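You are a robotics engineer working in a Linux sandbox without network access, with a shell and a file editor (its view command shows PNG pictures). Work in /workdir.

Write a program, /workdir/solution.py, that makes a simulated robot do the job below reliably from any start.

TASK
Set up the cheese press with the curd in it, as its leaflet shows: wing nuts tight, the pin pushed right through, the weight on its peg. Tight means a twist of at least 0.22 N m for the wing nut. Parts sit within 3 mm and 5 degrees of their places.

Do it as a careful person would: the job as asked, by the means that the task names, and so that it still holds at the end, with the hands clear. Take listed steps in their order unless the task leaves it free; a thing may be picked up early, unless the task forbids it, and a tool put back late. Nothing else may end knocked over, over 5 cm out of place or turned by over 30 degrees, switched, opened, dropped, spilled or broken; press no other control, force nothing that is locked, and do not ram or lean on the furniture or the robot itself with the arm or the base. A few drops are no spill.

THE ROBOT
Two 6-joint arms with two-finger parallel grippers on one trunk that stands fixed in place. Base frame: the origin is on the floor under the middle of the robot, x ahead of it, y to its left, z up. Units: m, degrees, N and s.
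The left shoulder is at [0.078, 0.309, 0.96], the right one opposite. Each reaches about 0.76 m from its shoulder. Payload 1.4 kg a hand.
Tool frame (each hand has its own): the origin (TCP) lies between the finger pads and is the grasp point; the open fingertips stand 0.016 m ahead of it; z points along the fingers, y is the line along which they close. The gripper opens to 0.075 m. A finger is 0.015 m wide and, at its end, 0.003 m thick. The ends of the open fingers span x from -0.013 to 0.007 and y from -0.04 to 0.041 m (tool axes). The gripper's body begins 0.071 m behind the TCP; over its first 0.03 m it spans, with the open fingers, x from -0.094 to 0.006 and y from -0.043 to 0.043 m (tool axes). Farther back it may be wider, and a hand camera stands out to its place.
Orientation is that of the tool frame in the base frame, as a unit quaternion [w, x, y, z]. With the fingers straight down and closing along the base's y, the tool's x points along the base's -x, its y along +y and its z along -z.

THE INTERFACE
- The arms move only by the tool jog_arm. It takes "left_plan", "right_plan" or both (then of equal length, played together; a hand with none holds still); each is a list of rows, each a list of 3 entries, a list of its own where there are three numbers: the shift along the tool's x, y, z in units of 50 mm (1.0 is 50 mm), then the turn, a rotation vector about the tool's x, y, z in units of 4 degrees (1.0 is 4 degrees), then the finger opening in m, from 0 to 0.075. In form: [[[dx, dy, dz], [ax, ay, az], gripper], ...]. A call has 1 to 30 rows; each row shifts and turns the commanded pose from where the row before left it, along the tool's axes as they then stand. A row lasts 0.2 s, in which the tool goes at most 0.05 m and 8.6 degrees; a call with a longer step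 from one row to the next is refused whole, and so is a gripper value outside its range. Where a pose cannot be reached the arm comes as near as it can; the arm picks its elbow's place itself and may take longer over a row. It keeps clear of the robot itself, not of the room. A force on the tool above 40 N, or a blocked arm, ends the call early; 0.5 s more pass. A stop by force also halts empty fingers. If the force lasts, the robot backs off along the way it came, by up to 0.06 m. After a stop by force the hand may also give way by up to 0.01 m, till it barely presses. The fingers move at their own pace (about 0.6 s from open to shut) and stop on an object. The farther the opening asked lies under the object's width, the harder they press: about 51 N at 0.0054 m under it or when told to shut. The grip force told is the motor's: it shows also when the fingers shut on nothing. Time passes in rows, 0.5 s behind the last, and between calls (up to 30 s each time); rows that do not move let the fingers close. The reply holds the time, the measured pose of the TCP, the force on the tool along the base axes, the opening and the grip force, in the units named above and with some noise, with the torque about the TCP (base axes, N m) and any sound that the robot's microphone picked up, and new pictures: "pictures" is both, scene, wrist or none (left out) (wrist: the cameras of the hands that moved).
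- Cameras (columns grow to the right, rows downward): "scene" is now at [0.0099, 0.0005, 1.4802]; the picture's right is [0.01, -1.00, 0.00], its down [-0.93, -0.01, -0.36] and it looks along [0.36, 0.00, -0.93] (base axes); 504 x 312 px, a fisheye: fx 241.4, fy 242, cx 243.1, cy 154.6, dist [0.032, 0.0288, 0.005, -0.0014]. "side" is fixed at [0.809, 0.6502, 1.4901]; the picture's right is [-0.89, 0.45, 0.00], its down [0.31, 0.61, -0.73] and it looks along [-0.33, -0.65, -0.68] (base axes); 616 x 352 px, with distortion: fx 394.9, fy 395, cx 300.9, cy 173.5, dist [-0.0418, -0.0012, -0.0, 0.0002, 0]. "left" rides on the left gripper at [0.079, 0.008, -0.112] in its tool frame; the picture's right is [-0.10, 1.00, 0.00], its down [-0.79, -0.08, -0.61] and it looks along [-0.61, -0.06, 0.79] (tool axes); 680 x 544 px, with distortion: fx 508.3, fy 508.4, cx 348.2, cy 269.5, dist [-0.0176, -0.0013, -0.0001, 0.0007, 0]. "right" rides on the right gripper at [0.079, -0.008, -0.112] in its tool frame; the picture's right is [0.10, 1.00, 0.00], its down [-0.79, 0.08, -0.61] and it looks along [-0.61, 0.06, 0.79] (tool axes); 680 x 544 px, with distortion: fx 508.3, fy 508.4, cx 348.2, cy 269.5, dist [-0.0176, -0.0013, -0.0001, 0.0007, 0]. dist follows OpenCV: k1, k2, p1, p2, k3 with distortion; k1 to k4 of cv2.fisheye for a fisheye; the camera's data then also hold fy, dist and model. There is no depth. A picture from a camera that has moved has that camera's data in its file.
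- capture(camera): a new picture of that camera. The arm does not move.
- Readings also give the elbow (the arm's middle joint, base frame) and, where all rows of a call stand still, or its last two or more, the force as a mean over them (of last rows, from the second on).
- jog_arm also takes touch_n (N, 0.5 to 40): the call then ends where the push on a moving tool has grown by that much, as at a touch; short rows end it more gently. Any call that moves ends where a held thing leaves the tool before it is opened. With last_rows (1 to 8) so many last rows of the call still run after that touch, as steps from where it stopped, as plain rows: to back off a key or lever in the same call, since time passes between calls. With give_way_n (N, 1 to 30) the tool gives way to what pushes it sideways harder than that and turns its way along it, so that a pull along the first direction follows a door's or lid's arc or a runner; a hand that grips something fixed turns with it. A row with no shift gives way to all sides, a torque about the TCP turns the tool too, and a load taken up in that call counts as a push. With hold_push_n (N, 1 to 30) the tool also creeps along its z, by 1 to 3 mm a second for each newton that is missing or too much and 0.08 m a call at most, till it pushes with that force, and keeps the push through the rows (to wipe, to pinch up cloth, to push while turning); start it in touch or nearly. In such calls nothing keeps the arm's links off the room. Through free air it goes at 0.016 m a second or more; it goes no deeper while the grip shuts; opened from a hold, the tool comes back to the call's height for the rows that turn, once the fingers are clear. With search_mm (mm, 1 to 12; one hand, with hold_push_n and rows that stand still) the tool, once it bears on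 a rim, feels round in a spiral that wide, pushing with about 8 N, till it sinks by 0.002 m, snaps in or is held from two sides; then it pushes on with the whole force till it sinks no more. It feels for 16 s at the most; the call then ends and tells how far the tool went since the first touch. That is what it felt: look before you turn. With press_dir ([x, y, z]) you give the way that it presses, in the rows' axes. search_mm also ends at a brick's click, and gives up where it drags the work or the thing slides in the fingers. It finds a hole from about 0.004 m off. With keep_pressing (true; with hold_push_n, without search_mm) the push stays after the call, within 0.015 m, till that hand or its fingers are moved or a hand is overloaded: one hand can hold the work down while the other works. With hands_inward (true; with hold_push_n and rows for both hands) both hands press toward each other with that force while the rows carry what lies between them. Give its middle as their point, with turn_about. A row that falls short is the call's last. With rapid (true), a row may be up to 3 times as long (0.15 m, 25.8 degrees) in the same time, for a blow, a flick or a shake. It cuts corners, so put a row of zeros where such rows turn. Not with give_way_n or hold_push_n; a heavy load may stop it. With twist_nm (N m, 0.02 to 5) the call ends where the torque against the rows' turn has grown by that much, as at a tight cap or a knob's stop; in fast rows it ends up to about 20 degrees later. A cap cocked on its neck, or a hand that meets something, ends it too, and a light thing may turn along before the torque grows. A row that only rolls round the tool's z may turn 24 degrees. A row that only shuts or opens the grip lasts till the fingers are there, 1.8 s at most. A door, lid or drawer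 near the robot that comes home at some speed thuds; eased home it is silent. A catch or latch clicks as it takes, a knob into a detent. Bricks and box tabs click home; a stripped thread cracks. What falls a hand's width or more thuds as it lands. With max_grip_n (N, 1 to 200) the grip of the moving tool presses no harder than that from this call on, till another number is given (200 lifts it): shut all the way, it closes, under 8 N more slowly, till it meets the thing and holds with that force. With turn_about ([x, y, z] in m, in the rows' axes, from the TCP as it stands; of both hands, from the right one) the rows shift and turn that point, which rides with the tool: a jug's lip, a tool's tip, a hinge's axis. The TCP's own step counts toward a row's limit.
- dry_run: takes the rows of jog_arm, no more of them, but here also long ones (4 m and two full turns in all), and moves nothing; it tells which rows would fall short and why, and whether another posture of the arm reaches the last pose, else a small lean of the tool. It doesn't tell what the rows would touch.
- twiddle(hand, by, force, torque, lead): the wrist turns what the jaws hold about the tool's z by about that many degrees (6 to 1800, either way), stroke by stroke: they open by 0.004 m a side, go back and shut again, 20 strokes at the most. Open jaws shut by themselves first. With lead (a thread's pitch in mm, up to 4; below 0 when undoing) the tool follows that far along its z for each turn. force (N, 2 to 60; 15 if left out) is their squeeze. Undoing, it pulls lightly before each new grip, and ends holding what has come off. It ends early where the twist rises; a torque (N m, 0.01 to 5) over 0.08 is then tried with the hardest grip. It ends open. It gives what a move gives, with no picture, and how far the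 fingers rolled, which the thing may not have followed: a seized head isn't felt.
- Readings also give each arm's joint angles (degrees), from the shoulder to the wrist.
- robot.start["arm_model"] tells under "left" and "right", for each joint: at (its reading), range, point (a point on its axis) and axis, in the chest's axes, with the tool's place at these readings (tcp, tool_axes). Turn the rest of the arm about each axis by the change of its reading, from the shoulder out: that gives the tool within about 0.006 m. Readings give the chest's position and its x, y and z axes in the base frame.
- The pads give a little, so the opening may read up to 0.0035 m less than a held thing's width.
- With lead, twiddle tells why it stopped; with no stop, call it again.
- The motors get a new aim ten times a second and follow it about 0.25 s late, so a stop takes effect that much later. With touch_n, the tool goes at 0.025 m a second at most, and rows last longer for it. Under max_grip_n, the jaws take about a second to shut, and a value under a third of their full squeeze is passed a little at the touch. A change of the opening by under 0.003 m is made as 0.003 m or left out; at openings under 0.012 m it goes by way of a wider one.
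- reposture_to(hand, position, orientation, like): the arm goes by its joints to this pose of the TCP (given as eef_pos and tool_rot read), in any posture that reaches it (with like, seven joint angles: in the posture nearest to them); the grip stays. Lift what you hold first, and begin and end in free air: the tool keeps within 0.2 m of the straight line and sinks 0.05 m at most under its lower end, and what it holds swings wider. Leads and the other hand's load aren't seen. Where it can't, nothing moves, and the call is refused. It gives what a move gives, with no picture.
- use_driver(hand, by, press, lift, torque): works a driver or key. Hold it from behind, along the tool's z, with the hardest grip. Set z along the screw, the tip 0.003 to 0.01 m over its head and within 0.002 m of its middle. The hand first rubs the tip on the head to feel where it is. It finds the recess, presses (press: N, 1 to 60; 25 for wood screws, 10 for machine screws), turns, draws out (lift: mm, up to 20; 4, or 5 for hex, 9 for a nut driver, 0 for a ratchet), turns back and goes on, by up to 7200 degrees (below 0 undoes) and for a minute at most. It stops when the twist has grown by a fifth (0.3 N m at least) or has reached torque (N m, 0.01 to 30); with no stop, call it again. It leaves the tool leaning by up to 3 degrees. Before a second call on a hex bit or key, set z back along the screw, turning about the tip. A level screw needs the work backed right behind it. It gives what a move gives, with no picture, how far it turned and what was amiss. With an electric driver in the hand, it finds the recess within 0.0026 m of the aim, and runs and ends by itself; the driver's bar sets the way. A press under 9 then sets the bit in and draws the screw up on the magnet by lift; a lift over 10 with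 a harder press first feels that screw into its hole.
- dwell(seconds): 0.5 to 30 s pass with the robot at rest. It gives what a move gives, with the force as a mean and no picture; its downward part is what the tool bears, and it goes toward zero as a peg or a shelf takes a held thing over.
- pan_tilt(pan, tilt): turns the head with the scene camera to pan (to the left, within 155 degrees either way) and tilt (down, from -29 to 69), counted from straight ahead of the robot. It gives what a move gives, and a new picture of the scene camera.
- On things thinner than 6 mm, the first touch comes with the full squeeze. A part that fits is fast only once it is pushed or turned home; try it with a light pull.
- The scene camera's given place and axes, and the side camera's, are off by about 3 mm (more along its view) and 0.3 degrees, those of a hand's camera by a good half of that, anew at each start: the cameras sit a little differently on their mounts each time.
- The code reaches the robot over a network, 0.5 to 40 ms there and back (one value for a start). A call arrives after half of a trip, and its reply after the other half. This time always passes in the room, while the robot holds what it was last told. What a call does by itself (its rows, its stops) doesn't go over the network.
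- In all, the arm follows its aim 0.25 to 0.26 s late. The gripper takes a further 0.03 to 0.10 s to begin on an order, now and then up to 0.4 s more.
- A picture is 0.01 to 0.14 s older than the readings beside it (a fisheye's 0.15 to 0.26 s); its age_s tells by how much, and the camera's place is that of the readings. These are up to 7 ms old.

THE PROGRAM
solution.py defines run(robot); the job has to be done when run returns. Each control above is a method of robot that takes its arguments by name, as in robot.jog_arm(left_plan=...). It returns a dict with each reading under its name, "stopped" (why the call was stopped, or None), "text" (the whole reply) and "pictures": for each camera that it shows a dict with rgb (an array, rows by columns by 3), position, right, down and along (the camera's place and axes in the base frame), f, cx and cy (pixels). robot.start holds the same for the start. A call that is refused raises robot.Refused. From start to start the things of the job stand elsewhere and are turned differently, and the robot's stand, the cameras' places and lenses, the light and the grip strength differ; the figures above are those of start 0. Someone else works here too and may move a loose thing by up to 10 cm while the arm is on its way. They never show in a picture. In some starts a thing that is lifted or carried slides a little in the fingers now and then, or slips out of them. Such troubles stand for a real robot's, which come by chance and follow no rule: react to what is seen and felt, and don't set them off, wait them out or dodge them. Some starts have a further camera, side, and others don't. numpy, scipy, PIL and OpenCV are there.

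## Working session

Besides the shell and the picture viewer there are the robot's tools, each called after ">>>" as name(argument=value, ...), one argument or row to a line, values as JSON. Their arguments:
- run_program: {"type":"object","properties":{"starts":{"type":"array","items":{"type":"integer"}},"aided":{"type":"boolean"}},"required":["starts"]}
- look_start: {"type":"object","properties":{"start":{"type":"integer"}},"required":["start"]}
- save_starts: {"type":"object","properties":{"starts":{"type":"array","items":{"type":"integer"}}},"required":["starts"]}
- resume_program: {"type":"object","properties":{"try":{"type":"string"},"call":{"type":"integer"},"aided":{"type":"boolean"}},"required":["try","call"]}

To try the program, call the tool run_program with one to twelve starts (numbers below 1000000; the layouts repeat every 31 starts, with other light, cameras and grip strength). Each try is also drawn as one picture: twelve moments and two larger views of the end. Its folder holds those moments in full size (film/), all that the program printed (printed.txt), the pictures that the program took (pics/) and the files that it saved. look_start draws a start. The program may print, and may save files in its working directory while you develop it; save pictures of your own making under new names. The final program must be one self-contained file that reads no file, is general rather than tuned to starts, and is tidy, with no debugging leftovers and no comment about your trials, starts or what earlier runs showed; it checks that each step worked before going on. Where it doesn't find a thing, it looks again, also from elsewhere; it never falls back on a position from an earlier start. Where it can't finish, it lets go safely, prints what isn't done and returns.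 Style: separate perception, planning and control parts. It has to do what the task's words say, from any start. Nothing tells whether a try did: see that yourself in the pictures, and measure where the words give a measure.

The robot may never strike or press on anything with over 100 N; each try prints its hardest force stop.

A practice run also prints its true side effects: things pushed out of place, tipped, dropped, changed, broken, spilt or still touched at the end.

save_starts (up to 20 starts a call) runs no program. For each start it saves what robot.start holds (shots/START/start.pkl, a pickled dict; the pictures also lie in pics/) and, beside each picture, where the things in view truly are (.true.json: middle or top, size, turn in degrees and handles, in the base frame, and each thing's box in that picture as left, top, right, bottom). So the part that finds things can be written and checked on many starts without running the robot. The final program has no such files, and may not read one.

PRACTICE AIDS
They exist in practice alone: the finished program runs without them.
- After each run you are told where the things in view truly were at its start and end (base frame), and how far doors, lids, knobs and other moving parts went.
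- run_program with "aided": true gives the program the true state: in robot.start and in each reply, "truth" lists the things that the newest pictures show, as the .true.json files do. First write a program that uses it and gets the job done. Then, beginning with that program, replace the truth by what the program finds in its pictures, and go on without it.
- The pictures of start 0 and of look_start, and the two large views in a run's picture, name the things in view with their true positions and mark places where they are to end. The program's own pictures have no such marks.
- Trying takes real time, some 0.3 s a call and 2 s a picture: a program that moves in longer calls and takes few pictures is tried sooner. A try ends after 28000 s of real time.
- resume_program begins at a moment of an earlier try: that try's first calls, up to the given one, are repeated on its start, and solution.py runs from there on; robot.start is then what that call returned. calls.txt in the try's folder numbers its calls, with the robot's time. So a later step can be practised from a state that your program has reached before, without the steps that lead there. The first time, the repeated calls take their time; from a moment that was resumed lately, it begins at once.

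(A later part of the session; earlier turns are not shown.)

```bash
cd /workdir && sed -n 1,135p src/52_moves.py; sed -n 308,375p src/52_moves.py
```

```text
class Pinch:
    """A way to take a part, in millimetres: where, along which line the fingers close, how wide it
    is there, and how far the fingertips pass that place. The hand may come from any side of that
    line, up to a lean from the part's z. A skewed pinch comes turned about the part's length, and rolls
    the part more or less straight."""

    def __init__(self, point, closing, width, bite, cost=0, margin=9, skew=0, exact=True, lean=180):
        self.point, self.width, self.cost, self.exact = np.array(point) * MM, width * MM, cost, exact
        self.opening = min(WIDE_OPEN, (width + 2 * margin) * MM)
        self.closing = unit(closing)
        first = unit(np.cross(closing, X if abs(closing[2]) else Z))
        ways = rotation(self.closing * np.arange(0, 360, 15)[:, None] * DEG) @ first
        ways, self.skew = ways[angle_between(ways, -Z) < (lean + 1) * DEG], abs(skew)
        axes = np.array([np.c_[np.cross(y, z), y, z] for y in both(self.closing) for z in ways])
        self.holds = pose_of(axes, self.point + axes[..., 2] * (bite * MM - FINGERTIP))
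        self.takes = turn(X * skew * DEG, self.point) @ self.holds

    @functools.cache
    def clear_of(self, shape):
        """Which of the takes bring the open hand round the part without touching it."""
        probes = hand_probes(self.opening)
        gaps = [shape.distance(carry(self.takes, probes - Z * back)).min(axis=1) for back in np.linspace(0, BACK, 4)]
        return np.flatnonzero(np.min(gaps, axis=0) > 2 * MM)


def skewed(point, closing, width, bite, cost=3, margin=9, skews=(-38, -20, 20, 38)):
    return [Pinch(point, closing, width, bite, cost + abs(skew) / 10, margin, skew, False) for skew in skews]


def peg_pinches(cost):
    return [Pinch((LEVER_PEG, 0, 31), rotation(Z * yaw * DEG) @ X, 8, bite, cost + abs(yaw) / 40 + extra, exact=False, lean=lean)
            for yaw in (0, -30, 30, -60, 60, 90) for bite, extra, lean in ((6, 0, 90), (3, 0.5, 30), (0.5, 1, 60), (-1.5, 2, 45))]


PINCHES = {
    "base": [Pinch((0, 0, z), Y, 8, 13, z / 12, 12) for z in (60, 80, 95, 110)],
    "dish": [Pinch((0, 48.7, 13), Y, 3, 6, margin=6), Pinch((0, 48.5, 15), Y, 3, 4, 1.5, 7),
             *skewed((0, 48.7, 14), Y, 3, 5, 3, 8, (-15, -25, -35, -45))],
    "mould": [Pinch((0, 0, 38), Y, 67, 10), Pinch((31.7, 0, 44), X, 4, 8, 4)],
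    "curd": [Pinch((0, 0, 32), Y, 54, 5), Pinch((0, 0, 20), Y, 54, 8, 4, exact=False)],
    "follower": [Pinch((0, 0, 21), Y, 28, 6), Pinch((0, 0, 7), Y, 58, 4, 4, 7, exact=False)],
    "pillar": [Pinch((0, 0, 72), Y, 26, 9), Pinch((0, 0, 55), Y, 26, 8, 1, 6), Pinch((0, 0, 82), Y, 26, 5, 2, 6)],
    "bridge": [Pinch((x, 0, 10), Y, 38, 6, abs(x + 5) / 30) for x in (-45, -5, 25, -70, 65)]
    + [Pinch((PIVOT[0], 0, 48), Y, 31, 10, 1), Pinch((10, 0, 8), Z, 16, 8, 2, exact=False)]
    + [Pinch((PIVOT[0], y, 48), X, 22, 8, 2) for y in both(11.5)],
    "nut": [Pinch((0, 0, 7), rotation(Z * yaw * DEG) @ Y, 17, 4.5, abs(yaw) / 20) for yaw in (0, -25, 25)]
    + [Pinch((0, 0, 13), X, 37, 5, 4, exact=False), Pinch((0, 0, 5.5), Z, 11, 5, 3, 6, exact=False),
       *[Pinch((x, 0, 8), Y, 17, 3, 2.5 + abs(x), 5, exact=not x) for x in (0, 3)],
       Pinch((16, 0, 14), Y, 3.4, 3, 5, 6, exact=False)],
    "plunger": [Pinch((0, 0, 51), Y, 22, 6.5), Pinch((0, 0, 51), Y, 22, 4.5, 1.5, 5),
                Pinch((0, 0, 28), Y, 14, 4, 3, 6, exact=False)],
    "lever": [Pinch((x, 0, 13), Y, 14, 8, abs(x - 10) / 40) for x in (-30, 10, 50, 80)]
    + [Pinch((x, 0, 11), Z, 22, 4.5, 2 + abs(x) / 40, exact=False) for x in (0, -40, 40, -90, 75)]
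    + [Pinch((x, 0, 13), Y, 14, 8, 4, exact=False) for x in (-70, -100)]
    + [Pinch((x, 0, 20), Y, 14, 4, 4 + abs(x) / 100, 6, exact=False) for x in (-100, -60, 0, 70)]
    + peg_pinches(4) + [Pinch((LEVER_PEG, 0, z), X, 8, 2, 6, 6, exact=False) for z in (37, 40)]
    + [pinch for x in (0, -80, 70) for pinch in skewed((x, 0, 14), Y, 14, 5, 3 + abs(x) / 40)
       + skewed((x, 0, 11), Z, 22, 2, 3 + abs(x) / 40)],
    "pin": [Pinch((0, 0, 12), Y, 16, 5.5), Pinch((0, 0, 12), X, 18.6, 5.5, 0.5), Pinch((0, 0, 12), X, 18.6, 4, 2, 5),
            Pinch((0, 0, -9.5), Z, 55, 3, 4, 7, exact=False)]
    + [Pinch((0, 0, z), X, 6, 4, 3, 7, exact=False) for z in (-14, -29)],
    "weight": [Pinch((0, 0, 16), Y, 44, 9), Pinch((0, 0, 16), Y, 44, 8, 1.5, 5)],
}
NUT_PINCHES = [Pinch((0, 0, 7), Y, 17, 4.5), Pinch((0, 0, 13), X, 37, 5, 1), Pinch((0, 0, 8.5), Y, 17, 3, 2)]
LEVELLING_PINCHES = peg_pinches(0) + [Pinch((x, 0, 13), Y, 14, 7, 1.5) for x in (55, 78)]
SQUEEZE = {"base": 20, "mould": 13, "curd": 4.8, "lever": 40, "pin": 18, "weight": 45}
BURDEN = {"weight": 3.2, "curd": 0.9, "dish": 1, "bridge": 1, "mould": 0.6, "lever": 0.5}
STAGE_RESTS = {"pillar": [-Z, X], "plunger": [X - 0.08 * Z], "nut": [-Z, Y]}
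BACK = 0.045
FIRM_TWIST = 0.25
LAST_TURN = PITCH * MM
PIN_PUSH = 2.6
AT_LEVER, IN_LEVER = 0.0295, 0.025
STANDING = spread_of([6, 6, 0.3], [0.25, 0.25, 4])
SEATED = spread_of([0.9, 0.9, 0.3], [0.15, 0.15, 0.35])
ON_THREAD = spread_of([0.3, 0.3, 1], [0.5, 0.5, 12])
IN_FORK = spread_of([2, 1, 0.15], [0.3, 0.05, 1])
PINNED = spread_of([0.3, 0.6, 0.3], [0.5, 0.8, 1.5])


class Seat:
    """Where a part belongs on another, in millimetres.

    The part comes from the way and is this deep in its fit when it sits; one stroke takes it in by its
    entry. A snug fit is felt for with a push, in newtons. The foci are what has to meet the fit, and the
    slack tells how little it matters if they are off. A drop is a height from which the part may be let go.
    Left to itself, the part makes the turn of its tipping.
    """

    def __init__(self, kind, host, place, depth, entry=0.7, push=0, foci=((0, 0, 0),), way=Z, drops=(0,), slack=1,
                 spread=SEATED, tipping=np.eye(4)):
        self.kind, self.host, self.way, self.depth, self.entry = kind, host, way, depth * MM, entry * MM
        self.push, self.slack, self.spread, self.tipping = push, slack, spread, tipping
        self.pose = pose_of(rotation(align(Z, way)), np.array(place) * MM)
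        self.foci, self.drops = np.array(foci) * MM, np.array(drops) * MM
        self.turns = symmetries("dish" if kind in ROUND + ("nut", "pin") else kind)
        self.thing = None


def seats():
    """The leaflet's steps in their order."""
    bridge, nut, lever = BRIDGE_TOP - 16, BRIDGE_TOP + THREAD, np.subtract(PIVOT, LEVER_HOLE)
    return [Seat("dish", "base", (PRESS_AXIS, 0, DECK), 7, 7.5),
            Seat("mould", "dish", (0, 0, 4), 4, 4.5),
            Seat("curd", "mould", (0, 0, 3), 49, 27, drops=(22, 26, 30), spread=spread_of([2, 2, 0.5], 0.5)),
            Seat("follower", "mould", (0, 0, 43), 9, 9.5),
            *[Seat("pillar", "base", (x, 0, DECK), ROD_TOP - DECK, push=2.5) for x in RODS],
            Seat("bridge", "base", (PRESS_AXIS, 0, bridge), ROD_TOP - bridge, push=2.5,
                 foci=grid(both(ROD_SPAN), [0], [0])),
            *[Seat("nut", "base", (x, 0, nut), ROD_TOP - nut, push=2.5, spread=ON_THREAD) for x in RODS],
            Seat("plunger", "bridge", (0, 0, -19), 35, push=2.5),
            Seat("lever", "bridge", (lever[0], 0, lever[1]), 22, 6, foci=[(LEVER_HOLE[0], 0, 0)], slack=(1.5, 1, 1),
                 spread=IN_FORK, tipping=turn(Y * 2.75 * DEG, (0.009, 0, 0.039))),
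            Seat("pin", "bridge", (PIVOT[0], -15.5, PIVOT[1]), 37, 7, foci=[(0, 0, -37)], way=-Y,
                 spread=spread_of([0.3, 1.5, 0.3], [0.5, 15, 0.5])),
            Seat("weight", "lever", (LEVER_PEG, 0, 22), 16, push=1.5)]


def tool_costs(space, stations, gap):
    """How awkward each run of tool poses is; infinite where it is out of reach or blocked.

    The first two poses of a run are checked for room, with the fingers this far apart.
    """
    costs = np.full(stations.shape[:-3], np.inf)
    index = np.nonzero(stations[..., 0, 2, 2] < 0.15)
    joints = space.chain.solve(stations[index])
    spare = space.chain.spare(joints).min(axis=1)
    radius = norm((stations[index][:, 0, :3, 3] - space.chain.foot)[:, :2])
    keep = (spare > 3 * DEG) & (radius > 0.2) & (np.abs(joints[:, 0, 0]) < 85 * DEG)
    index, joints, spare = tuple(i[keep] for i in index), joints[keep], spare[keep]
    room = space.room(joints[:, 0], hand_probes(gap))
    room[room > GRAZE] = np.minimum(room[room > GRAZE], space.room(joints[room > GRAZE, 1], hand_probes(gap)))
    tilt = angle_between(stations[index][:, 0, :3, 2], -Z)

    def takes(self, poses, goal):
        """For each pose of the part, the best take that brings it to the goal."""
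        best, turned = [Take(np.inf)] * len(poses), (poses[:, None] @ self.turns).reshape(-1, 4, 4)
        for pinch, hand in itertools.product(PINCHES[self.kind], HANDS):
            if pinch.cost >= max(take.cost for take in best) or goal.exact and not pinch.exact:
                continue
            rows = pinch.clear_of(SHAPES[self.kind])
            if goal.exact:
                rows = rows[self.placing(hand, pinch, goal, rows) < np.inf]
            space = Space(self.scene, hand, self.postures, [self.thing], self.scene.things)
            costs = pick_costs(space, turned, pinch.takes[rows], pinch.opening)
            rows, costs = (table[costs.min(axis=1) < np.inf] for table in (rows, costs))
            costs = (costs + self.placing(hand, pinch, goal, rows)[:, None]).reshape(-1, len(poses), len(self.turns))
            for i in np.flatnonzero(costs.min(axis=(0, 2), initial=np.inf) < [take.cost for take in best]):
                row, column = divmod(np.argmin(costs[:, i]), len(self.turns))
                best[i] = Take(costs[:, i].min(), hand, pinch, pinch.takes[rows[row]], self.turns[column])
        return best

    def stages(self, count, downs=None):
        """Poses of the part on free and level places within reach, many of them within both arms' reach."""
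        scene, rng, found = self.scene, self.scene.rng, []
        space = Space(scene, "left", self.postures, [self.thing, *scene.all("board")])
        rests = [resting(self.kind, down) for down in downs or STAGE_RESTS.get(self.kind, RESTS[self.kind][:1])]
        places = scene.cells(0.006)
        nearer, farther = np.sort([norm(places - limb.chain.foot[:2]) for limb in scene.limbs.values()], axis=0)
        odds = (0.27 < nearer) * (nearer < 0.58) * np.where(farther < 0.64, 5, 1)
        for place in rng.choice(places, 4000, p=odds / odds.sum()):
            pose = shift([*place, scene.ground(place[None])[0]]) @ turn(Z * rng.uniform(0, 2 * np.pi))
            pose = pose @ rests[rng.integers(len(rests))]
            points = carry(pose, SHAPES[self.kind].sparse)
            rim = (points[:, None, :2] + grid(*[both(0.012)] * 2)).reshape(-1, 2)
            inside = min(rim[:, 0].min() - scene.table.near, scene.table.left - rim[:, 1].max())
            if inside > 0.03 and np.ptp(scene.ground(rim)) == 0:
                points[:, 2] = np.maximum(points[:, 2], TABLE_TOP + 0.03)
                if space.distance(points).min() > 0.029 and scene.ground(rim)[0] < TABLE_TOP + 0.02:
                    found.append(pose)
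            if len(found) == count:
                break
        if not found:
            raise Trouble(f"there is no room to put the {self.kind} down")
        return np.array(found)

    def staging(self, onward=None):
        """The goal of putting the part down: anywhere, or where it can be taken on to a further goal."""
        poses = self.stages(400 if onward and onward.exact and self.kind not in ROUND else 60)
        costs = np.array([take.cost + 3 for take in self.takes(poses, onward)]) if onward else np.zeros(len(poses))
        best, turns = np.argsort(costs)[:30 if self.kind in ROUND else 150], self.turns[::2 if self.kind in ROUND else 1]
        return Goal((poses[best, None] @ turns).reshape(-1, 4, 4), Z * 0.03, np.repeat(costs[best], len(turns)))

    def as_held(self):
        """The goal of lowering the part to the table without turning it upright."""
        return Goal(self.stages(200, [-self.thing.pose(self.postures)[2, :3]]), Z * 0.03)

    def plan(self, goal):
        """The first take, and the goal to which it goes: the given one, or a stage on the way there."""
        plans = []
        for good_enough in (11, 40, np.inf):
            goal = self.staging(goal) if plans else goal
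            plans.append((self.takes(self.thing.pose()[None], goal)[0], goal))
            if min(take.cost for take, _ in plans) < good_enough:
                return min(plans, key=lambda plan: plan[0].cost)
        raise Trouble(f"no hand can take the {self.kind}")


def thread_left(nut):
    return nut.local()[2, 3] - BRIDGE_TOP * MM
```

```bash
cd /workdir && sed -i "s/G\['Scene'\].follow = lambda \*a, \*\*k: None;/G['Scene'].follow = lambda *a, **k: None; G['matches_of'] = lambda *a: [];/" dev/dry.py && sed -i "s/except Exception: print(traceback.format_exc()\[-900:\])/except Exception: print(traceback.format_exc()[-600:]); sys.exit()/" dev/dry.py && (SHOW='!!,NO VIEW' timeout 1500 tmp/two.sh dev/dry.py > tmp/dry.txt 2>&1 &) ; sleep 575; cat tmp/o1.txt tmp/o2.txt | cut -c1-110 | head -60
```

```text
!! While fitting the pin: the pin does not find the hole in the fork.
!! While fitting the pin: the pin does not find the hole in the fork.
!! While fitting the pin: the pin does not find the hole in the fork.
--- 0: t 1711 cpu 48 done 11
!! While fitting the pin: the pin does not find the hole in the fork.
!! While fitting the pin: the pin does not find the hole in the fork.
!! While fitting the pin: the pin does not find the hole in the fork.
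--- 1: t 2046 cpu 62 done 11
!! While tightening the nut: the left arm does not reach.
!! While tightening the nut: the left arm does not reach.
!! While fitting the pin: the pin does not find the hole in the fork.
!! While fitting the pin: the pin does not find the hole in the fork.
!! While fitting the pin: the pin does not find the hole in the fork.
--- 2: t 2064 cpu 35 done 11
!! While tightening the nut: the left arm does not reach.
!! While fitting the pin: the pin does not find the hole in the fork.
!! While fitting the pin: the pin does not find the hole in the fork.
!! While fitting the pin: the pin does not find the hole in the fork.
--- 3: t 1803 cpu 57 done 11
!! While fitting the pin: the pin does not find the hole in the fork.
!! While fitting the pin: the pin does not find the hole in the fork.
!! While fitting the pin: the pin does not find the hole in the fork.
--- 4: t 1824 cpu 56 done 11
!! While fitting the pin: the pin does not find the hole in the fork.
!! While fitting the pin: the pin does not find the hole in the fork.
!! While fitting the pin: the pin does not find the hole in the fork.
--- 5: t 2091 cpu 54 done 11
!! While tightening the nut: the left arm does not reach.
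!! While fitting the pin: the pin does not find the hole in the fork.
!! While fitting the pin: the pin does not find the hole in the fork.
!! While fitting the pin: the pin does not find the hole in the fork.
--- 6: t 1938 cpu 79 done 11
!! While tightening the nut: the right arm does not reach.
!! While tightening the nut: the right arm does not reach.
!! While tightening the nut: the right arm does not reach.
!! While tightening the nut: the right arm does not reach.
!! While tightening the nut: the right arm does not reach.
--- 7: t 1309 cpu 40 done 9
!! While fitting the pin: the pin does not find the hole in the fork.
!! While fitting the pin: the pin does not find the hole in the fork.
!! While fitting the pin: the pin does not find the hole in the fork.
--- 8: t 2079 cpu 57 done 11
!! While tightening the nut: the right arm does not reach.
!! While tightening the nut: the right arm does not reach.
!! While tightening the nut: the right arm does not reach.
--- 9: t 1311 cpu 30 done 9
!! While tightening the nut: the left arm does not reach.
!! While tightening the nut: the left arm does not reach.
!! While tightening the nut: the left arm does not reach.
!! While fitting the pin: the pin does not find the hole in the fork.
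!! While fitting the pin: the pin does not find the hole in the fork.
!! While fitting the pin: the pin does not find the hole in the fork.
--- 14: t 2304 cpu 65 done 11
!! While fitting the pin: the pin does not find the hole in the fork.
!! While fitting the pin: the pin does not find the hole in the fork.
!! While fitting the pin: the pin does not find the hole in the fork.
--- 15: t 2005 cpu 44 done 11
!! While tightening the nut: the right arm does not reach.
!! While tightening the nut: the right arm does not reach.
!! While fitting the pin: the pin does not find the hole in the fork.
```

```bash
cd /workdir && pkill -f dev/dry.py; cat > tmp/e.py <<'EOF'
import sys; sys.path.insert(0,'/workdir/dev')
from ed import *
sub('dev/dry.py', "lambda a, q, f, *r: ex(a, q, f, *r) * (np.linalg.norm(f) < 4)", "lambda a, q, f, *r: np.linalg.solve(a.chain.screws(q), np.r_[f * 0.001, 0, 0, 0]) * (np.linalg.norm(f) < 4)")
open('/workdir/dev/harness.py', 'a').write('''import traceback as _tb
def _where(self): return self.args[0] + ' <' + '>'.join(f.name for f in _tb.extract_tb(self.__traceback__)[2:] if f.name != 'g') + '>'
Trouble.__str__ = _where
''')
EOF
python tmp/e.py; ./build.sh dev/harness.py dev/x_run.py; sed -i 's/str(x)\[:110\]/str(x)[:170]/' dev/dry.py; SHOW='!!,NO VIEW' LAY="7 2" tmp/two.sh dev/dry.py | head -12; sed -n 376,432p src/52_moves.py; grep -n "def solve" -A32 src/15_chain.py
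```

```text
!! While tightening the nut: the right arm does not reach <screw>let_go>advance>glide>line>reaching>.
!! While tightening the nut: the right arm does not reach <screw>let_go>advance>glide>line>reaching>.
!! While tightening the nut: the right arm does not reach <screw>let_go>advance>glide>line>reaching>.
--- 7: t 1039 cpu 35 done 8
!! While tightening the nut: the left arm does not reach <screw>let_go>advance>glide>line>reaching>.
!! While tightening the nut: the right arm does not reach <screw>let_go>advance>glide>line>reaching>.
!! While tightening the nut: the right arm does not reach <screw>let_go>advance>glide>line>reaching>.
!! While tightening the nut: the right arm does not reach <screw>let_go>advance>glide>line>reaching>.
--- 2: t 1633 cpu 23 done 9

class Turning:
    """Strokes that screw a nut down, from what each hold costs at each yaw of the nut on the base."""

    STEP, STEPS = 10 * DEG, 36

    def __init__(self, scene, postures, seat):
        down = scene.all("base")[0].pose() @ seat.pose @ shift(-Z * THREAD * MM)
        poses, self.takes = down @ turn(-Z * self.STEP * np.arange(self.STEPS)[:, None]), []
        for hand, pinch in itertools.product(HANDS, NUT_PINCHES):
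            holds = pinch.holds[(pinch.holds[:, 2, 2] < -0.45) & (pinch.holds[:, :3, 1] @ pinch.closing > 0)]
            tools = poses @ holds[:, None]
            costs = tool_costs(Space(scene, hand, postures, [seat.thing], scene.press()),
                               np.stack([tools, tools @ shift(-Z * (BACK + 0.015))], axis=2), pinch.opening)
            self.takes += [Take(row + pinch.cost, hand, pinch, hold) for row, hold in zip(costs, holds)]

    def take(self, nut):
        """The take that begins the next stroke, and the angle from there to the stroke's end.

        The tips of the wings will do while the nut runs freely, but they slip from the fingers as it gets tight.
        """
        options = []
        for take, flip in itertools.product(self.takes, symmetries("nut")):
            first, past = divmod(-np.arctan2(*(nut.local() @ flip)[1::-1, 0]), self.STEP)
            worst = np.maximum.accumulate(np.roll(take.cost, -int(first))[:self.STEPS // 2 + 2])[2:]
            worst = worst + 30 * (thread_left(nut) < LAST_TURN) * abs(take.pinch.closing[0])
            angles = self.STEP * (2 + np.arange(len(worst))) - past
            best = np.argmin((worst + 8) / angles)
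            options.append((Take((worst[best] + 8) / angles[best], take.hand, take.pinch, take.take, flip), angles[best]))
        take, angle = min(options, key=lambda option: option[0].cost)
        if take.cost == np.inf:
            raise Trouble("no hand can turn the nut")
        return take, angle


def levelled(pose):
    """The nearest pose that stands flat on the table."""
    return pose_of(rotation(Z * np.arctan2(pose[1, 0], pose[0, 0])), [*pose[:2, 3], TABLE_TOP])


def rod_tops(base):
    return carry(base, np.array([(x, 0, ROD_TOP) for x in RODS]) * MM)


class Drag:
    """Pulls at a rod that bring the base to where the hands can work on it."""

    GYRATION = 0.13
    PIN_AND_PEG = np.array([(-71, -60, 0), (129, 0, 0)]) * MM

    def __init__(self, scene, base):
        self.scene, self.base = scene, base
        rim = base.shape.edges[:, 0]
        self.rim = thinned(rim[np.isclose(rim[:, 2], 4 * MM)], 0.015) + Z * 0.002
        self.arms = np.array([limb.chain.foot[:2] for limb in scene.limbs.values()])

    def costs(self, poses):
45:    def solve(self, poses):
46-        """Joint angles for tool poses, elbow up; NaN where out of reach. Limits are not applied."""
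47-        def signed(a, b, axis):
48-            return np.arctan2(np.sum(np.cross(a, b) * axis, axis=-1), np.sum(a * b, axis=-1))
49-
50-        poses = inverse(self.stand()) @ poses
51-        wrist = carry(poses, self.wrist_in_tool)
52-        outward = unit((wrist - self.foot) * [1, 1, 0])
53-        swivel = signed(self.outward, outward, self.axes[0])
54-        left = rotation(-swivel[..., None] * self.axes[0]) @ poses[..., :3, :3] @ self.rest_pose[:3, :3].T
55-        roll_axis, pitch_axis, side_axis = left @ self.axes[5], self.axes[3], self.axes[4]
56-        side = angle_between(roll_axis, pitch_axis) - angle_between(self.axes[5], pitch_axis)
57-        side = side * np.sign(np.cross(pitch_axis, self.axes[5]) @ side_axis)
58-        sideways = rotation(side[..., None] * side_axis)
59-        pitch = signed(np.cross(pitch_axis, sideways @ self.axes[5]), np.cross(pitch_axis, roll_axis), pitch_axis)
60-        rolled = np.swapaxes(rotation(pitch[..., None] * pitch_axis) @ sideways, -1, -2) @ left
61-        roll = signed(side_axis, rolled @ side_axis, self.axes[5])
62-        upper, fore, last = np.diff(self.bends)
63-        span = self.flat(wrist, outward) - last * np.exp(-1j * pitch) - self.bends[0]
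64-        cosine = (abs(upper) ** 2 + abs(span) ** 2 - abs(fore) ** 2) / (2 * abs(upper) * abs(span))
65-        elbow = abs(upper) * np.exp(1j * (np.angle(span) + np.arccos(np.clip(cosine, -1, 1))))
66-        first, second = np.angle(upper / elbow), np.angle(fore / (span - elbow))
67-        joints = self.rest + np.stack([swivel, first, second - first, pitch - second, side, roll], axis=-1)
68-        joints = (joints + np.pi) % (2 * np.pi) - np.pi
69-        return np.where((np.abs(cosine) < 1)[..., None], joints, np.nan)
70-
71-    def balls(self, joints):
72-        """Centres and radii of balls that cover the forearm and the wrist."""
73-        elbow, pitch = self.points[2:4]
74-        wrist = carry(self.rest_pose, self.wrist_in_tool)
75-        cover = [(2, elbow + (pitch - elbow) * t, 0.045) for t in np.linspace(0, 1, 6)]
76-        motor = self.axes[4] * np.sign(self.axes[4] @ self.outward)
77-        cover += [(3, wrist + motor * 0.06, 0.045), (3, (wrist + pitch) / 2 + motor * 0.04, 0.04)]
```

```bash
cd /workdir && cat > tmp/e.py <<'EOF'
import sys; sys.path.insert(0,'/workdir/dev')
from ed import *
sub('70', "if np.min(self.chain.spare(joints)) < 0.5 * DEG:", "if np.min(self.chain.spare(joints)) < -2 * DEG:")
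sub('70', "arm.chain.spare(path) > DEG)]", "arm.chain.spare(path) > 2 * DEG)]")
EOF
python tmp/e.py; ./build.sh dev/harness.py dev/x_run.py; grep -n "def spare" -A5 src/15_chain.py; SHOW='!!,NO VIEW' LAY="7 2" tmp/two.sh dev/dry.py | head -12
```

```text
94:    def spare(self, joints):
95-        """The least angle left to a joint's end; the elbow stays bent."""
96-        room = np.minimum(joints - self.limits[:, 0], self.limits[:, 1] - joints).min(axis=-1)
97-        return np.nan_to_num(np.minimum(room, joints[..., 2] - 24 * DEG), nan=-np.pi)
98-
--- 7: t 1428 cpu 41 done 13
!! While tightening the nut: the right arm does not reach <screw>let_go>advance>glide>line>reaching>.
!! While tightening the nut: the right arm does not reach <screw>let_go>advance>glide>line>reaching>.
!! While tightening the nut: the right arm does not reach <screw>let_go>advance>glide>line>reaching>.
--- 2: t 1324 cpu 20 done 9
```

```bash
cd /workdir && cat > tmp/e.py <<'EOF'
import sys; sys.path.insert(0,'/workdir/dev')
from ed import *
sub('70', "    def line(self, first, last, step):", '''    def as_far_as(self, tools, spare):
        """Postures for a run of poses, up to the first that leaves the joints less than this to spare."""
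        path = self.chain.solve(tools)
        return path[np.logical_and.accumulate(self.chain.spare(path) > spare)]

    def line(self, first, last, step):''')
sub('70', '''        path = arm.chain.solve(shift(turns * PITCH * MM / (2 * np.pi)) @ turn(turns, centre) @ arm.tool())
        path = path[np.logical_and.accumulate(arm.chain.spare(path) > 2 * DEG)]
''', '''        path = arm.as_far_as(shift(turns * PITCH * MM / (2 * np.pi)) @ turn(turns, centre) @ arm.tool(), 2 * DEG)
''')
sub('70', '''        self.glide(arm, shift(vector) @ arm.tool(), step)
''', '''        """Shifts the hand by a vector, or as much of it as the arm reaches."""
        tools = shift(np.linspace(0, vector, int(norm(vector) / step) + 2)[1:]) @ arm.tool()
        self.send({arm: arm.glide_rows(arm.as_far_as(tools, -2 * DEG)) + arm.still(1)})
''')
EOF
python tmp/e.py; ./build.sh dev/harness.py dev/x_run.py; SHOW='!!,NO VIEW' LAY="9 2" tmp/two.sh dev/dry.py | head -12; cp solution.py tmp/sol_dry.py; sed -i "s#open('/workdir/solution.py')#open(os.environ.get('SOL', '/workdir/solution.py'))#" dev/dry.py; (SOL=/workdir/tmp/sol_dry.py SHOW='!!,NO VIEW' nice tmp/two.sh dev/dry.py > tmp/dry.txt 2>&1 &)
```

```text
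!! While tightening the nut: the nut does not get tight <>.
--- 9: t 2249 cpu 53 done 13
--- 2: t 1313 cpu 26 done 13
```

>>> run_program(
  starts=[62,64,67,72,75,79,84,85,86,87],
)

```text
start 62: the program ran to its end; ended at 2913 s after 1423 calls; force stops 0; side effects: none; picture: runs/051_start62/film.png
truly, at the start (base frame, m): cheese press base middle [0.46, -0.135, 0.817], turned -83.0 degrees; whey dish middle [0.622, 0.292, 0.759], turned 92.0 degrees; cheese mould middle [0.665, 0.112, 0.776], turned -64.0 degrees; cheese curd middle [0.514, 0.23, 0.77], turned 89.0 degrees; round follower middle [0.558, 0.08, 0.763], turned 3.0 degrees; press pillar middle [0.51, 0.291, 0.796], turned -69.0 degrees; press pillar middle [0.31, 0.282, 0.753], turned -85.0 degrees; press bridge middle [0.559, -0.521, 0.78], turned 27.0 degrees; press plunger middle [0.356, 0.077, 0.749], turned 89.0 degrees; press lever middle [0.631, -0.318, 0.769], turned 104.0 degrees; pivot pin middle [0.413, -0.505, 0.758], turned 172.0 degrees; iron weight middle [0.374, -0.594, 0.76], turned 121.0 degrees; wing nut middle [0.469, -0.369, 0.759], turned -12.0 degrees; wing nut middle [0.443, -0.428, 0.759], turned -89.0 degrees; lever board middle [0.488, -0.445, 0.745], turned -89.0 degrees; curd board middle [0.534, 0.188, 0.753], turned -83.0 degrees
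truly, at the end (base frame, m): cheese press base middle [0.417, -0.141, 0.817], turned -71.0 degrees; whey dish middle [0.407, -0.108, 0.777], turned 48.0 degrees; cheese mould middle [0.406, -0.109, 0.798], turned -77.0 degrees; cheese curd middle [0.405, -0.112, 0.795], turned -9.0 degrees; round follower middle [0.405, -0.108, 0.828], turned -156.0 degrees; press pillar middle [0.435, -0.19, 0.814], turned -130.0 degrees; press pillar middle [0.378, -0.025, 0.814], turned -116.0 degrees; press bridge middle [0.406, -0.108, 0.89], turned -71.0 degrees; press plunger middle [0.406, -0.108, 0.87], turned 2.0 degrees; press lever middle [0.429, -0.173, 0.915], turned -71.0 degrees; pivot pin middle [0.388, -0.078, 0.91], turned -71.0 degrees; iron weight middle [0.461, -0.266, 0.928], turned -174.0 degrees; wing nut middle [0.378, -0.024, 0.885], turned 114.0 degrees; wing nut middle [0.434, -0.191, 0.885], turned -82.0 degrees; lever board middle [0.488, -0.445, 0.745], turned -89.0 degrees; curd board middle [0.534, 0.188, 0.753], turned -83.0 degrees
END 19 of 19 mishaps 0

start 64: the program ran to its end; ended at 3539 s after 1791 calls; force stops 0; side effects: none; picture: runs/051_start64/film.png
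truly, at the start (base frame, m): cheese press base middle [0.475, 0.031, 0.817], turned 2.0 degrees; whey dish middle [0.524, 0.464, 0.758], turned 95.0 degrees; cheese mould middle [0.442, 0.224, 0.776], turned -3.0 degrees; cheese curd middle [0.389, 0.327, 0.77], turned -45.0 degrees; round follower middle [0.28, 0.191, 0.763], turned -31.0 degrees; press pillar middle [0.369, 0.4, 0.796], turned -106.0 degrees; press pillar middle [0.279, 0.333, 0.796], turned -66.0 degrees; press bridge middle [0.536, -0.339, 0.78], turned 92.0 degrees; press plunger middle [0.597, 0.189, 0.769], turned 9.0 degrees; press lever middle [0.605, -0.324, 0.769], turned 79.0 degrees; pivot pin middle [0.316, -0.29, 0.754], turned -75.0 degrees; iron weight middle [0.326, -0.423, 0.764], turned 152.0 degrees; wing nut middle [0.457, -0.232, 0.759], turned 20.0 degrees; wing nut middle [0.445, -0.376, 0.759], turned -7.0 degrees; curd board middle [0.431, 0.321, 0.753], turned -87.0 degrees; lever board middle [0.472, -0.322, 0.745], turned -88.0 degrees
truly, at the end (base frame, m): cheese press base middle [0.404, 0.077, 0.817], turned 11.0 degrees; whey dish middle [0.368, 0.071, 0.777], turned 90.0 degrees; cheese mould middle [0.368, 0.07, 0.798], turned -38.0 degrees; cheese curd middle [0.367, 0.067, 0.795], turned -38.0 degrees; round follower middle [0.368, 0.07, 0.828], turned -20.0 degrees; press pillar middle [0.456, 0.086, 0.814], turned -154.0 degrees; press pillar middle [0.283, 0.053, 0.814], turned -126.0 degrees; press bridge middle [0.37, 0.071, 0.89], turned 11.0 degrees; press plunger middle [0.369, 0.07, 0.869], turned 32.0 degrees; press lever middle [0.437, 0.081, 0.915], turned 9.0 degrees; pivot pin middle [0.337, 0.055, 0.91], turned 11.0 degrees; iron weight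 middle [0.532, 0.097, 0.929], turned -175.0 degrees; wing nut middle [0.283, 0.054, 0.885], turned 124.0 degrees; wing nut middle [0.456, 0.087, 0.885], turned 25.0 degrees; curd board middle [0.431, 0.321, 0.753], turned -87.0 degrees; lever board middle [0.472, -0.322, 0.745], turned -88.0 degrees
END 19 of 19 mishaps 2

start 67: the program ran to its end; ended at 944 s after 487 calls; force stops 0; side effects: none; picture: runs/051_start67/film.png
truly, at the start (base frame, m): cheese press base middle [0.505, -0.026, 0.817], turned -123.0 degrees; whey dish middle [0.668, 0.343, 0.759], turned -70.0 degrees; cheese mould middle [0.578, 0.194, 0.776], turned 78.0 degrees; cheese curd middle [0.491, 0.39, 0.77], turned -85.0 degrees; round follower middle [0.458, 0.283, 0.763], turned 81.0 degrees; press pillar middle [0.421, 0.355, 0.796], turned -148.0 degrees; press pillar middle [0.332, 0.361, 0.786], turned -129.0 degrees; press bridge middle [0.536, -0.38, 0.78], turned -92.0 degrees; press plunger middle [0.35, 0.263, 0.779], turned -159.0 degrees; press lever middle [0.601, -0.406, 0.769], turned 90.0 degrees; pivot pin middle [0.394, -0.317, 0.758], turned 123.0 degrees; iron weight middle [0.343, -0.43, 0.764], turned 99.0 degrees; wing nut middle [0.46, -0.287, 0.759], turned -92.0 degrees; wing nut middle [0.462, -0.42, 0.759], turned -89.0 degrees; curd board middle [0.501, 0.305, 0.753], turned -95.0 degrees
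truly, at the end (base frame, m): cheese press base middle [0.416, -0.032, 0.817], turned -92.0 degrees; whey dish middle [0.418, 0.005, 0.777], turned 129.0 degrees; cheese mould middle [0.418, 0.003, 0.798], turned 60.0 degrees; cheese curd middle [0.415, 0.002, 0.795], turned -126.0 degrees; round follower middle [0.458, 0.283, 0.763], turned 81.0 degrees; press pillar middle [0.421, 0.355, 0.796], turned -148.0 degrees; press pillar middle [0.332, 0.361, 0.786], turned -129.0 degrees; press bridge middle [0.536, -0.38, 0.78], turned -92.0 degrees; press plunger middle [0.35, 0.263, 0.779], turned -159.0 degrees; press lever middle [0.601, -0.406, 0.769], turned 90.0 degrees; pivot pin middle [0.394, -0.317, 0.758], turned 123.0 degrees; iron weight middle [0.343, -0.43, 0.764], turned 99.0 degrees; wing nut middle [0.46, -0.287, 0.759], turned -92.0 degrees; wing nut middle [0.462, -0.42, 0.759], turned -89.0 degrees; lever board middle [0.501, -0.378, 0.745], turned -92.0 degrees; curd board middle [0.501, 0.305, 0.753], turned -95.0 degrees
END 5 of 19 mishaps 3

start 72: the program ran to its end; ended at 3242 s after 1663 calls; force stops 0; side effects: none; picture: runs/051_start72/film.png
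truly, at the start (base frame, m): cheese press base middle [0.454, -0.135, 0.817], turned -100.0 degrees; whey dish middle [0.647, 0.215, 0.759], turned 158.0 degrees; cheese mould middle [0.603, 0.078, 0.776], turned 94.0 degrees; cheese curd middle [0.39, 0.265, 0.77], turned -149.0 degrees; round follower middle [0.5, 0.085, 0.763], turned 32.0 degrees; press pillar middle [0.545, 0.197, 0.796], turned -92.0 degrees; press pillar middle [0.496, 0.309, 0.796], turned -179.0 degrees; press bridge middle [0.582, -0.478, 0.78], turned 94.0 degrees; press plunger middle [0.359, 0.136, 0.779], turned 165.0 degrees; press lever middle [0.675, -0.378, 0.766], turned 79.0 degrees; pivot pin middle [0.349, -0.499, 0.758], turned 1.0 degrees; iron weight middle [0.369, -0.588, 0.764], turned 144.0 degrees; wing nut middle [0.4, -0.39, 0.759], turned -118.0 degrees; wing nut middle [0.461, -0.499, 0.759], turned 128.0 degrees; lever board middle [0.505, -0.484, 0.745], turned -88.0 degrees; curd board middle [0.504, 0.187, 0.753], turned -87.0 degrees
truly, at the end (base frame, m): cheese press base middle [0.41, -0.17, 0.817], turned -86.0 degrees; whey dish middle [0.407, -0.136, 0.777], turned -109.0 degrees; cheese mould middle [0.406, -0.136, 0.798], turned 53.0 degrees; cheese curd middle [0.405, -0.136, 0.795], turned 171.0 degrees; round follower middle [0.406, -0.137, 0.828], turned -114.0 degrees; press pillar middle [0.403, -0.048, 0.814], turned -116.0 degrees; press pillar middle [0.414, -0.224, 0.814], turned 125.0 degrees; press bridge middle [0.408, -0.136, 0.89], turned -86.0 degrees; press plunger middle [0.409, -0.136, 0.87], turned -177.0 degrees; press lever middle [0.414, -0.205, 0.915], turned -86.0 degrees; pivot pin middle [0.4, -0.102, 0.91], turned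 -86.0 degrees; iron weight middle [0.421, -0.303, 0.928], turned -167.0 degrees; wing nut middle [0.402, -0.048, 0.885], turned -64.0 degrees; wing nut middle [0.414, -0.223, 0.885], turned 113.0 degrees; lever board middle [0.505, -0.484, 0.745], turned -88.0 degrees; curd board middle [0.502, 0.188, 0.753], turned -87.0 degrees
END 19 of 19 mishaps 1

start 75: the program ran to its end; ended at 3156 s after 1597 calls; force stops 0; side effects: none; picture: runs/051_start75/film.png
truly, at the start (base frame, m): cheese press base middle [0.53, -0.017, 0.817], turned 5.0 degrees; whey dish middle [0.496, 0.405, 0.759], turned -64.0 degrees; cheese mould middle [0.6, 0.295, 0.776], turned 81.0 degrees; cheese curd middle [0.413, 0.357, 0.77], turned -67.0 degrees; round follower middle [0.482, 0.244, 0.763], turned -26.0 degrees; press pillar middle [0.396, 0.41, 0.796], turned -2.0 degrees; press pillar middle [0.326, 0.25, 0.796], turned -133.0 degrees; press bridge middle [0.493, -0.312, 0.78], turned -107.0 degrees; press plunger middle [0.295, 0.344, 0.779], turned -114.0 degrees; press lever middle [0.553, -0.407, 0.769], turned -129.0 degrees; pivot pin middle [0.358, -0.233, 0.758], turned -62.0 degrees; iron weight middle [0.328, -0.302, 0.764], turned 125.0 degrees; wing nut middle [0.444, -0.168, 0.759], turned 158.0 degrees; wing nut middle [0.443, -0.296, 0.759], turned -142.0 degrees; lever board middle [0.46, -0.302, 0.745], turned -107.0 degrees; curd board middle [0.464, 0.302, 0.753], turned -67.0 degrees
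truly, at the end (base frame, m): cheese press base middle [0.406, 0.041, 0.817], turned 24.0 degrees; whey dish middle [0.374, 0.026, 0.777], turned -103.0 degrees; cheese mould middle [0.373, 0.025, 0.798], turned 45.0 degrees; cheese curd middle [0.373, 0.022, 0.795], turned -63.0 degrees; round follower middle [0.373, 0.025, 0.828], turned -137.0 degrees; press pillar middle [0.455, 0.062, 0.814], turned -52.0 degrees; press pillar middle [0.294, -0.009, 0.814], turned -168.0 degrees; press bridge middle [0.374, 0.027, 0.89], turned 24.0 degrees; press plunger middle [0.375, 0.026, 0.87], turned -104.0 degrees; press lever middle [0.437, 0.054, 0.918], turned 24.0 degrees; pivot pin middle [0.347, 0.002, 0.91], turned 24.0 degrees; iron weight middle [0.328, -0.302, 0.764], turned 125.0 degrees; wing nut middle [0.294, -0.009, 0.885], turned -88.0 degrees; wing nut middle [0.454, 0.063, 0.885], turned -171.0 degrees; lever board middle [0.46, -0.302, 0.745], turned -107.0 degrees; curd board middle [0.464, 0.302, 0.753], turned -67.0 degrees
END 16 of 19 mishaps 3

start 79: the program ran to its end; ended at 3189 s after 1574 calls; force stops 0; side effects: none; picture: runs/051_start79/film.png
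truly, at the start (base frame, m): cheese press base middle [0.457, 0.008, 0.817], turned -9.0 degrees; whey dish middle [0.596, 0.38, 0.759], turned -73.0 degrees; cheese mould middle [0.557, 0.19, 0.776], turned 9.0 degrees; cheese curd middle [0.457, 0.35, 0.77], turned 59.0 degrees; round follower middle [0.309, 0.428, 0.76], turned 4.0 degrees; press pillar middle [0.433, 0.199, 0.796], turned 9.0 degrees; press pillar middle [0.54, 0.259, 0.796], turned 10.0 degrees; press bridge middle [0.486, -0.334, 0.78], turned -85.0 degrees; press plunger middle [0.441, 0.149, 0.769], turned 70.0 degrees; press lever middle [0.586, -0.386, 0.769], turned 67.0 degrees; pivot pin middle [0.292, -0.318, 0.758], turned 2.0 degrees; iron weight middle [0.336, -0.495, 0.76], turned 143.0 degrees; wing nut middle [0.381, -0.22, 0.759], turned 85.0 degrees; wing nut middle [0.393, -0.344, 0.759], turned 163.0 degrees; curd board middle [0.455, 0.292, 0.753], turned -87.0 degrees; lever board middle [0.452, -0.337, 0.745], turned -85.0 degrees
truly, at the end (base frame, m): cheese press base middle [0.403, 0.002, 0.817], turned 24.0 degrees; whey dish middle [0.371, -0.012, 0.777], turned -23.0 degrees; cheese mould middle [0.371, -0.014, 0.798], turned 3.0 degrees; cheese curd middle [0.372, -0.015, 0.795], turned 48.0 degrees; round follower middle [0.37, -0.015, 0.828], turned -108.0 degrees; press pillar middle [0.291, -0.047, 0.814], turned -4.0 degrees; press pillar middle [0.452, 0.023, 0.814], turned 8.0 degrees; press bridge middle [0.371, -0.011, 0.89], turned 24.0 degrees; press plunger middle [0.372, -0.011, 0.87], turned 104.0 degrees; press lever middle [0.435, 0.015, 0.916], turned 23.0 degrees; pivot pin middle [0.352, -0.052, 0.908], turned 18.0 degrees; iron weight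 middle [0.336, -0.495, 0.76], turned 143.0 degrees; wing nut middle [0.29, -0.047, 0.885], turned 161.0 degrees; wing nut middle [0.452, 0.023, 0.885], turned -131.0 degrees; lever board middle [0.452, -0.337, 0.745], turned -85.0 degrees; curd board middle [0.455, 0.292, 0.753], turned -87.0 degrees
END 16 of 19 mishaps 3

start 84: the program ran to its end; ended at 819 s after 426 calls; force stops 0; side effects: none; picture: runs/051_start84/film.png
truly, at the start (base frame, m): cheese press base middle [0.52, 0.017, 0.817], turned -5.0 degrees; whey dish middle [0.6, 0.388, 0.759], turned 177.0 degrees; cheese mould middle [0.664, 0.218, 0.773], turned 140.0 degrees; cheese curd middle [0.402, 0.31, 0.77], turned 131.0 degrees; round follower middle [0.329, 0.165, 0.763], turned 39.0 degrees; press pillar middle [0.469, 0.222, 0.796], turned 147.0 degrees; press pillar middle [0.382, 0.386, 0.796], turned -146.0 degrees; press bridge middle [0.504, -0.467, 0.78], turned -94.0 degrees; press plunger middle [0.524, 0.371, 0.779], turned 6.0 degrees; press lever middle [0.634, -0.256, 0.769], turned -93.0 degrees; pivot pin middle [0.329, -0.346, 0.748], turned 148.0 degrees; iron weight middle [0.4, -0.458, 0.764], turned -4.0 degrees; wing nut middle [0.455, -0.276, 0.759], turned 79.0 degrees; wing nut middle [0.55, -0.31, 0.759], turned -166.0 degrees; curd board middle [0.491, 0.276, 0.753], turned -92.0 degrees; lever board middle [0.512, -0.347, 0.745], turned -90.0 degrees
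truly, at the end (base frame, m): cheese press base middle [0.437, -0.111, 0.817], turned -3.0 degrees; whey dish middle [0.402, -0.11, 0.777], turned 100.0 degrees; cheese mould middle [0.401, -0.109, 0.798], turned 81.0 degrees; cheese curd middle [0.398, -0.11, 0.795], turned 86.0 degrees; round follower middle [0.329, 0.165, 0.763], turned 39.0 degrees; press pillar middle [0.47, 0.279, 0.763], turned 179.0 degrees; press pillar middle [0.382, 0.386, 0.796], turned -146.0 degrees; press bridge middle [0.504, -0.467, 0.78], turned -94.0 degrees; press plunger middle [0.524, 0.371, 0.779], turned 6.0 degrees; press lever middle [0.634, -0.256, 0.769], turned -93.0 degrees; pivot pin middle [0.329, -0.346, 0.748], turned 148.0 degrees; iron weight middle [0.4, -0.458, 0.764], turned -4.0 degrees; wing nut middle [0.455, -0.276, 0.759], turned 79.0 degrees; wing nut middle [0.55, -0.31, 0.759], turned -166.0 degrees; curd board middle [0.491, 0.276, 0.753], turned -92.0 degrees; lever board middle [0.512, -0.347, 0.745], turned -90.0 degrees
END 5 of 19 mishaps 3

start 85: the program ran to its end; ended at 2953 s after 1443 calls; force stops 0; side effects: none; picture: runs/051_start85/film.png
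truly, at the start (base frame, m): cheese press base middle [0.474, -0.19, 0.817], turned 83.0 degrees; whey dish middle [0.478, 0.271, 0.757], turned 119.0 degrees; cheese mould middle [0.486, 0.026, 0.776], turned 55.0 degrees; cheese curd middle [0.328, 0.21, 0.77], turned 153.0 degrees; round follower middle [0.288, -0.011, 0.76], turned 22.0 degrees; press pillar middle [0.278, 0.114, 0.796], turned -52.0 degrees; press pillar middle [0.623, 0.143, 0.753], turned 87.0 degrees; press bridge middle [0.458, -0.496, 0.78], turned -91.0 degrees; press plunger middle [0.325, 0.149, 0.779], turned 3.0 degrees; press lever middle [0.485, -0.624, 0.769], turned -2.0 degrees; pivot pin middle [0.268, -0.474, 0.758], turned 102.0 degrees; iron weight middle [0.262, -0.571, 0.764], turned -131.0 degrees; wing nut middle [0.332, -0.367, 0.759], turned 41.0 degrees; wing nut middle [0.41, -0.483, 0.759], turned -80.0 degrees; curd board middle [0.395, 0.13, 0.753], turned -90.0 degrees; lever board middle [0.423, -0.495, 0.745], turned -91.0 degrees
truly, at the end (base frame, m): cheese press base middle [0.451, -0.194, 0.817], turned 86.0 degrees; whey dish middle [0.449, -0.228, 0.777], turned 52.0 degrees; cheese mould middle [0.448, -0.228, 0.798], turned 36.0 degrees; cheese curd middle [0.451, -0.227, 0.795], turned 73.0 degrees; round follower middle [0.448, -0.229, 0.828], turned 47.0 degrees; press pillar middle [0.442, -0.317, 0.814], turned -111.0 degrees; press pillar middle [0.455, -0.142, 0.814], turned -34.0 degrees; press bridge middle [0.449, -0.228, 0.89], turned 86.0 degrees; press plunger middle [0.449, -0.229, 0.87], turned 27.0 degrees; press lever middle [0.451, -0.159, 0.915], turned 87.0 degrees; pivot pin middle [0.453, -0.263, 0.91], turned 86.0 degrees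; iron weight middle [0.457, -0.062, 0.928], turned -59.0 degrees; wing nut middle [0.442, -0.317, 0.885], turned 104.0 degrees; wing nut middle [0.454, -0.141, 0.885], turned -101.0 degrees; lever board middle [0.423, -0.495, 0.745], turned -91.0 degrees; curd board middle [0.395, 0.13, 0.753], turned -90.0 degrees
END 19 of 19 mishaps 0

start 86: the program ran to its end; ended at 2639 s after 1420 calls; force stops 0; side effects: none; picture: runs/051_start86/film.png
truly, at the start (base frame, m): cheese press base middle [0.44, 0.036, 0.817], turned -4.0 degrees; whey dish middle [0.561, 0.44, 0.759], turned 44.0 degrees; cheese mould middle [0.426, 0.22, 0.774], turned -167.0 degrees; cheese curd middle [0.398, 0.429, 0.77], turned -87.0 degrees; round follower middle [0.432, 0.335, 0.763], turned -129.0 degrees; press pillar middle [0.457, 0.413, 0.796], turned -76.0 degrees; press pillar middle [0.298, 0.318, 0.796], turned 179.0 degrees; press bridge middle [0.429, -0.345, 0.78], turned -91.0 degrees; press plunger middle [0.331, 0.452, 0.779], turned 8.0 degrees; press lever middle [0.595, -0.355, 0.767], turned -120.0 degrees; pivot pin middle [0.32, -0.312, 0.758], turned 174.0 degrees; iron weight middle [0.301, -0.43, 0.764], turned 60.0 degrees; wing nut middle [0.417, -0.194, 0.749], turned 9.0 degrees; wing nut middle [0.486, -0.355, 0.759], turned 86.0 degrees; lever board middle [0.421, -0.336, 0.745], turned -91.0 degrees; curd board middle [0.427, 0.36, 0.753], turned -87.0 degrees
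truly, at the end (base frame, m): cheese press base middle [0.395, 0.091, 0.817], turned 11.0 degrees; whey dish middle [0.359, 0.086, 0.777], turned 52.0 degrees; cheese mould middle [0.358, 0.085, 0.798], turned -155.0 degrees; cheese curd middle [0.358, 0.084, 0.795], turned 176.0 degrees; round follower middle [0.357, 0.085, 0.828], turned -163.0 degrees; press pillar middle [0.447, 0.1, 0.814], turned -115.0 degrees; press pillar middle [0.274, 0.068, 0.814], turned 121.0 degrees; press bridge middle [0.361, 0.084, 0.89], turned 10.0 degrees; press plunger middle [0.361, 0.084, 0.87], turned -12.0 degrees; press lever middle [0.429, 0.091, 0.915], turned 7.0 degrees; pivot pin middle [0.327, 0.071, 0.91], turned 9.0 degrees; iron weight middle [0.525, 0.105, 0.928], turned 84.0 degrees; wing nut middle [0.274, 0.068, 0.885], turned -101.0 degrees; wing nut middle [0.447, 0.101, 0.885], turned -157.0 degrees; lever board middle [0.421, -0.336, 0.745], turned -91.0 degrees; curd board middle [0.427, 0.36, 0.753], turned -87.0 degrees
END 19 of 19 mishaps 1

start 87: the program ran to its end; ended at 3092 s after 1565 calls; force stops 0; side effects: none; picture: runs/051_start87/film.png
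truly, at the start (base frame, m): cheese press base middle [0.508, -0.041, 0.817], turned -165.0 degrees; whey dish middle [0.502, 0.358, 0.759], turned 162.0 degrees; cheese mould middle [0.571, 0.181, 0.776], turned 58.0 degrees; cheese curd middle [0.397, 0.338, 0.77], turned -85.0 degrees; round follower middle [0.383, 0.145, 0.763], turned 101.0 degrees; press pillar middle [0.328, 0.311, 0.796], turned -45.0 degrees; press pillar middle [0.274, 0.358, 0.796], turned 170.0 degrees; press bridge middle [0.462, -0.402, 0.78], turned -88.0 degrees; press plunger middle [0.395, 0.213, 0.779], turned 161.0 degrees; press lever middle [0.584, -0.362, 0.769], turned 77.0 degrees; pivot pin middle [0.324, -0.386, 0.758], turned 105.0 degrees; iron weight middle [0.294, -0.53, 0.764], turned 40.0 degrees; wing nut middle [0.386, -0.279, 0.759], turned 148.0 degrees; wing nut middle [0.382, -0.46, 0.759], turned -43.0 degrees; lever board middle [0.427, -0.403, 0.745], turned -88.0 degrees; curd board middle [0.428, 0.27, 0.753], turned -85.0 degrees
truly, at the end (base frame, m): cheese press base middle [0.397, -0.108, 0.817], turned 135.0 degrees; whey dish middle [0.422, -0.134, 0.777], turned 162.0 degrees; cheese mould middle [0.422, -0.134, 0.798], turned 16.0 degrees; cheese curd middle [0.422, -0.138, 0.795], turned -147.0 degrees; round follower middle [0.423, -0.135, 0.828], turned -107.0 degrees; press pillar middle [0.485, -0.194, 0.814], turned -90.0 degrees; press pillar middle [0.359, -0.071, 0.814], turned 61.0 degrees; press bridge middle [0.422, -0.132, 0.89], turned 135.0 degrees; press plunger middle [0.422, -0.132, 0.87], turned 116.0 degrees; press lever middle [0.372, -0.085, 0.915], turned 137.0 degrees; pivot pin middle [0.452, -0.151, 0.91],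 turned 135.0 degrees; iron weight middle [0.301, -0.018, 0.928], turned 132.0 degrees; wing nut middle [0.484, -0.194, 0.885], turned 87.0 degrees; wing nut middle [0.359, -0.071, 0.885], turned 75.0 degrees; lever board middle [0.427, -0.403, 0.745], turned -88.0 degrees; curd board middle [0.428, 0.27, 0.753], turned -85.0 degrees
END 19 of 19 mishaps 1
```

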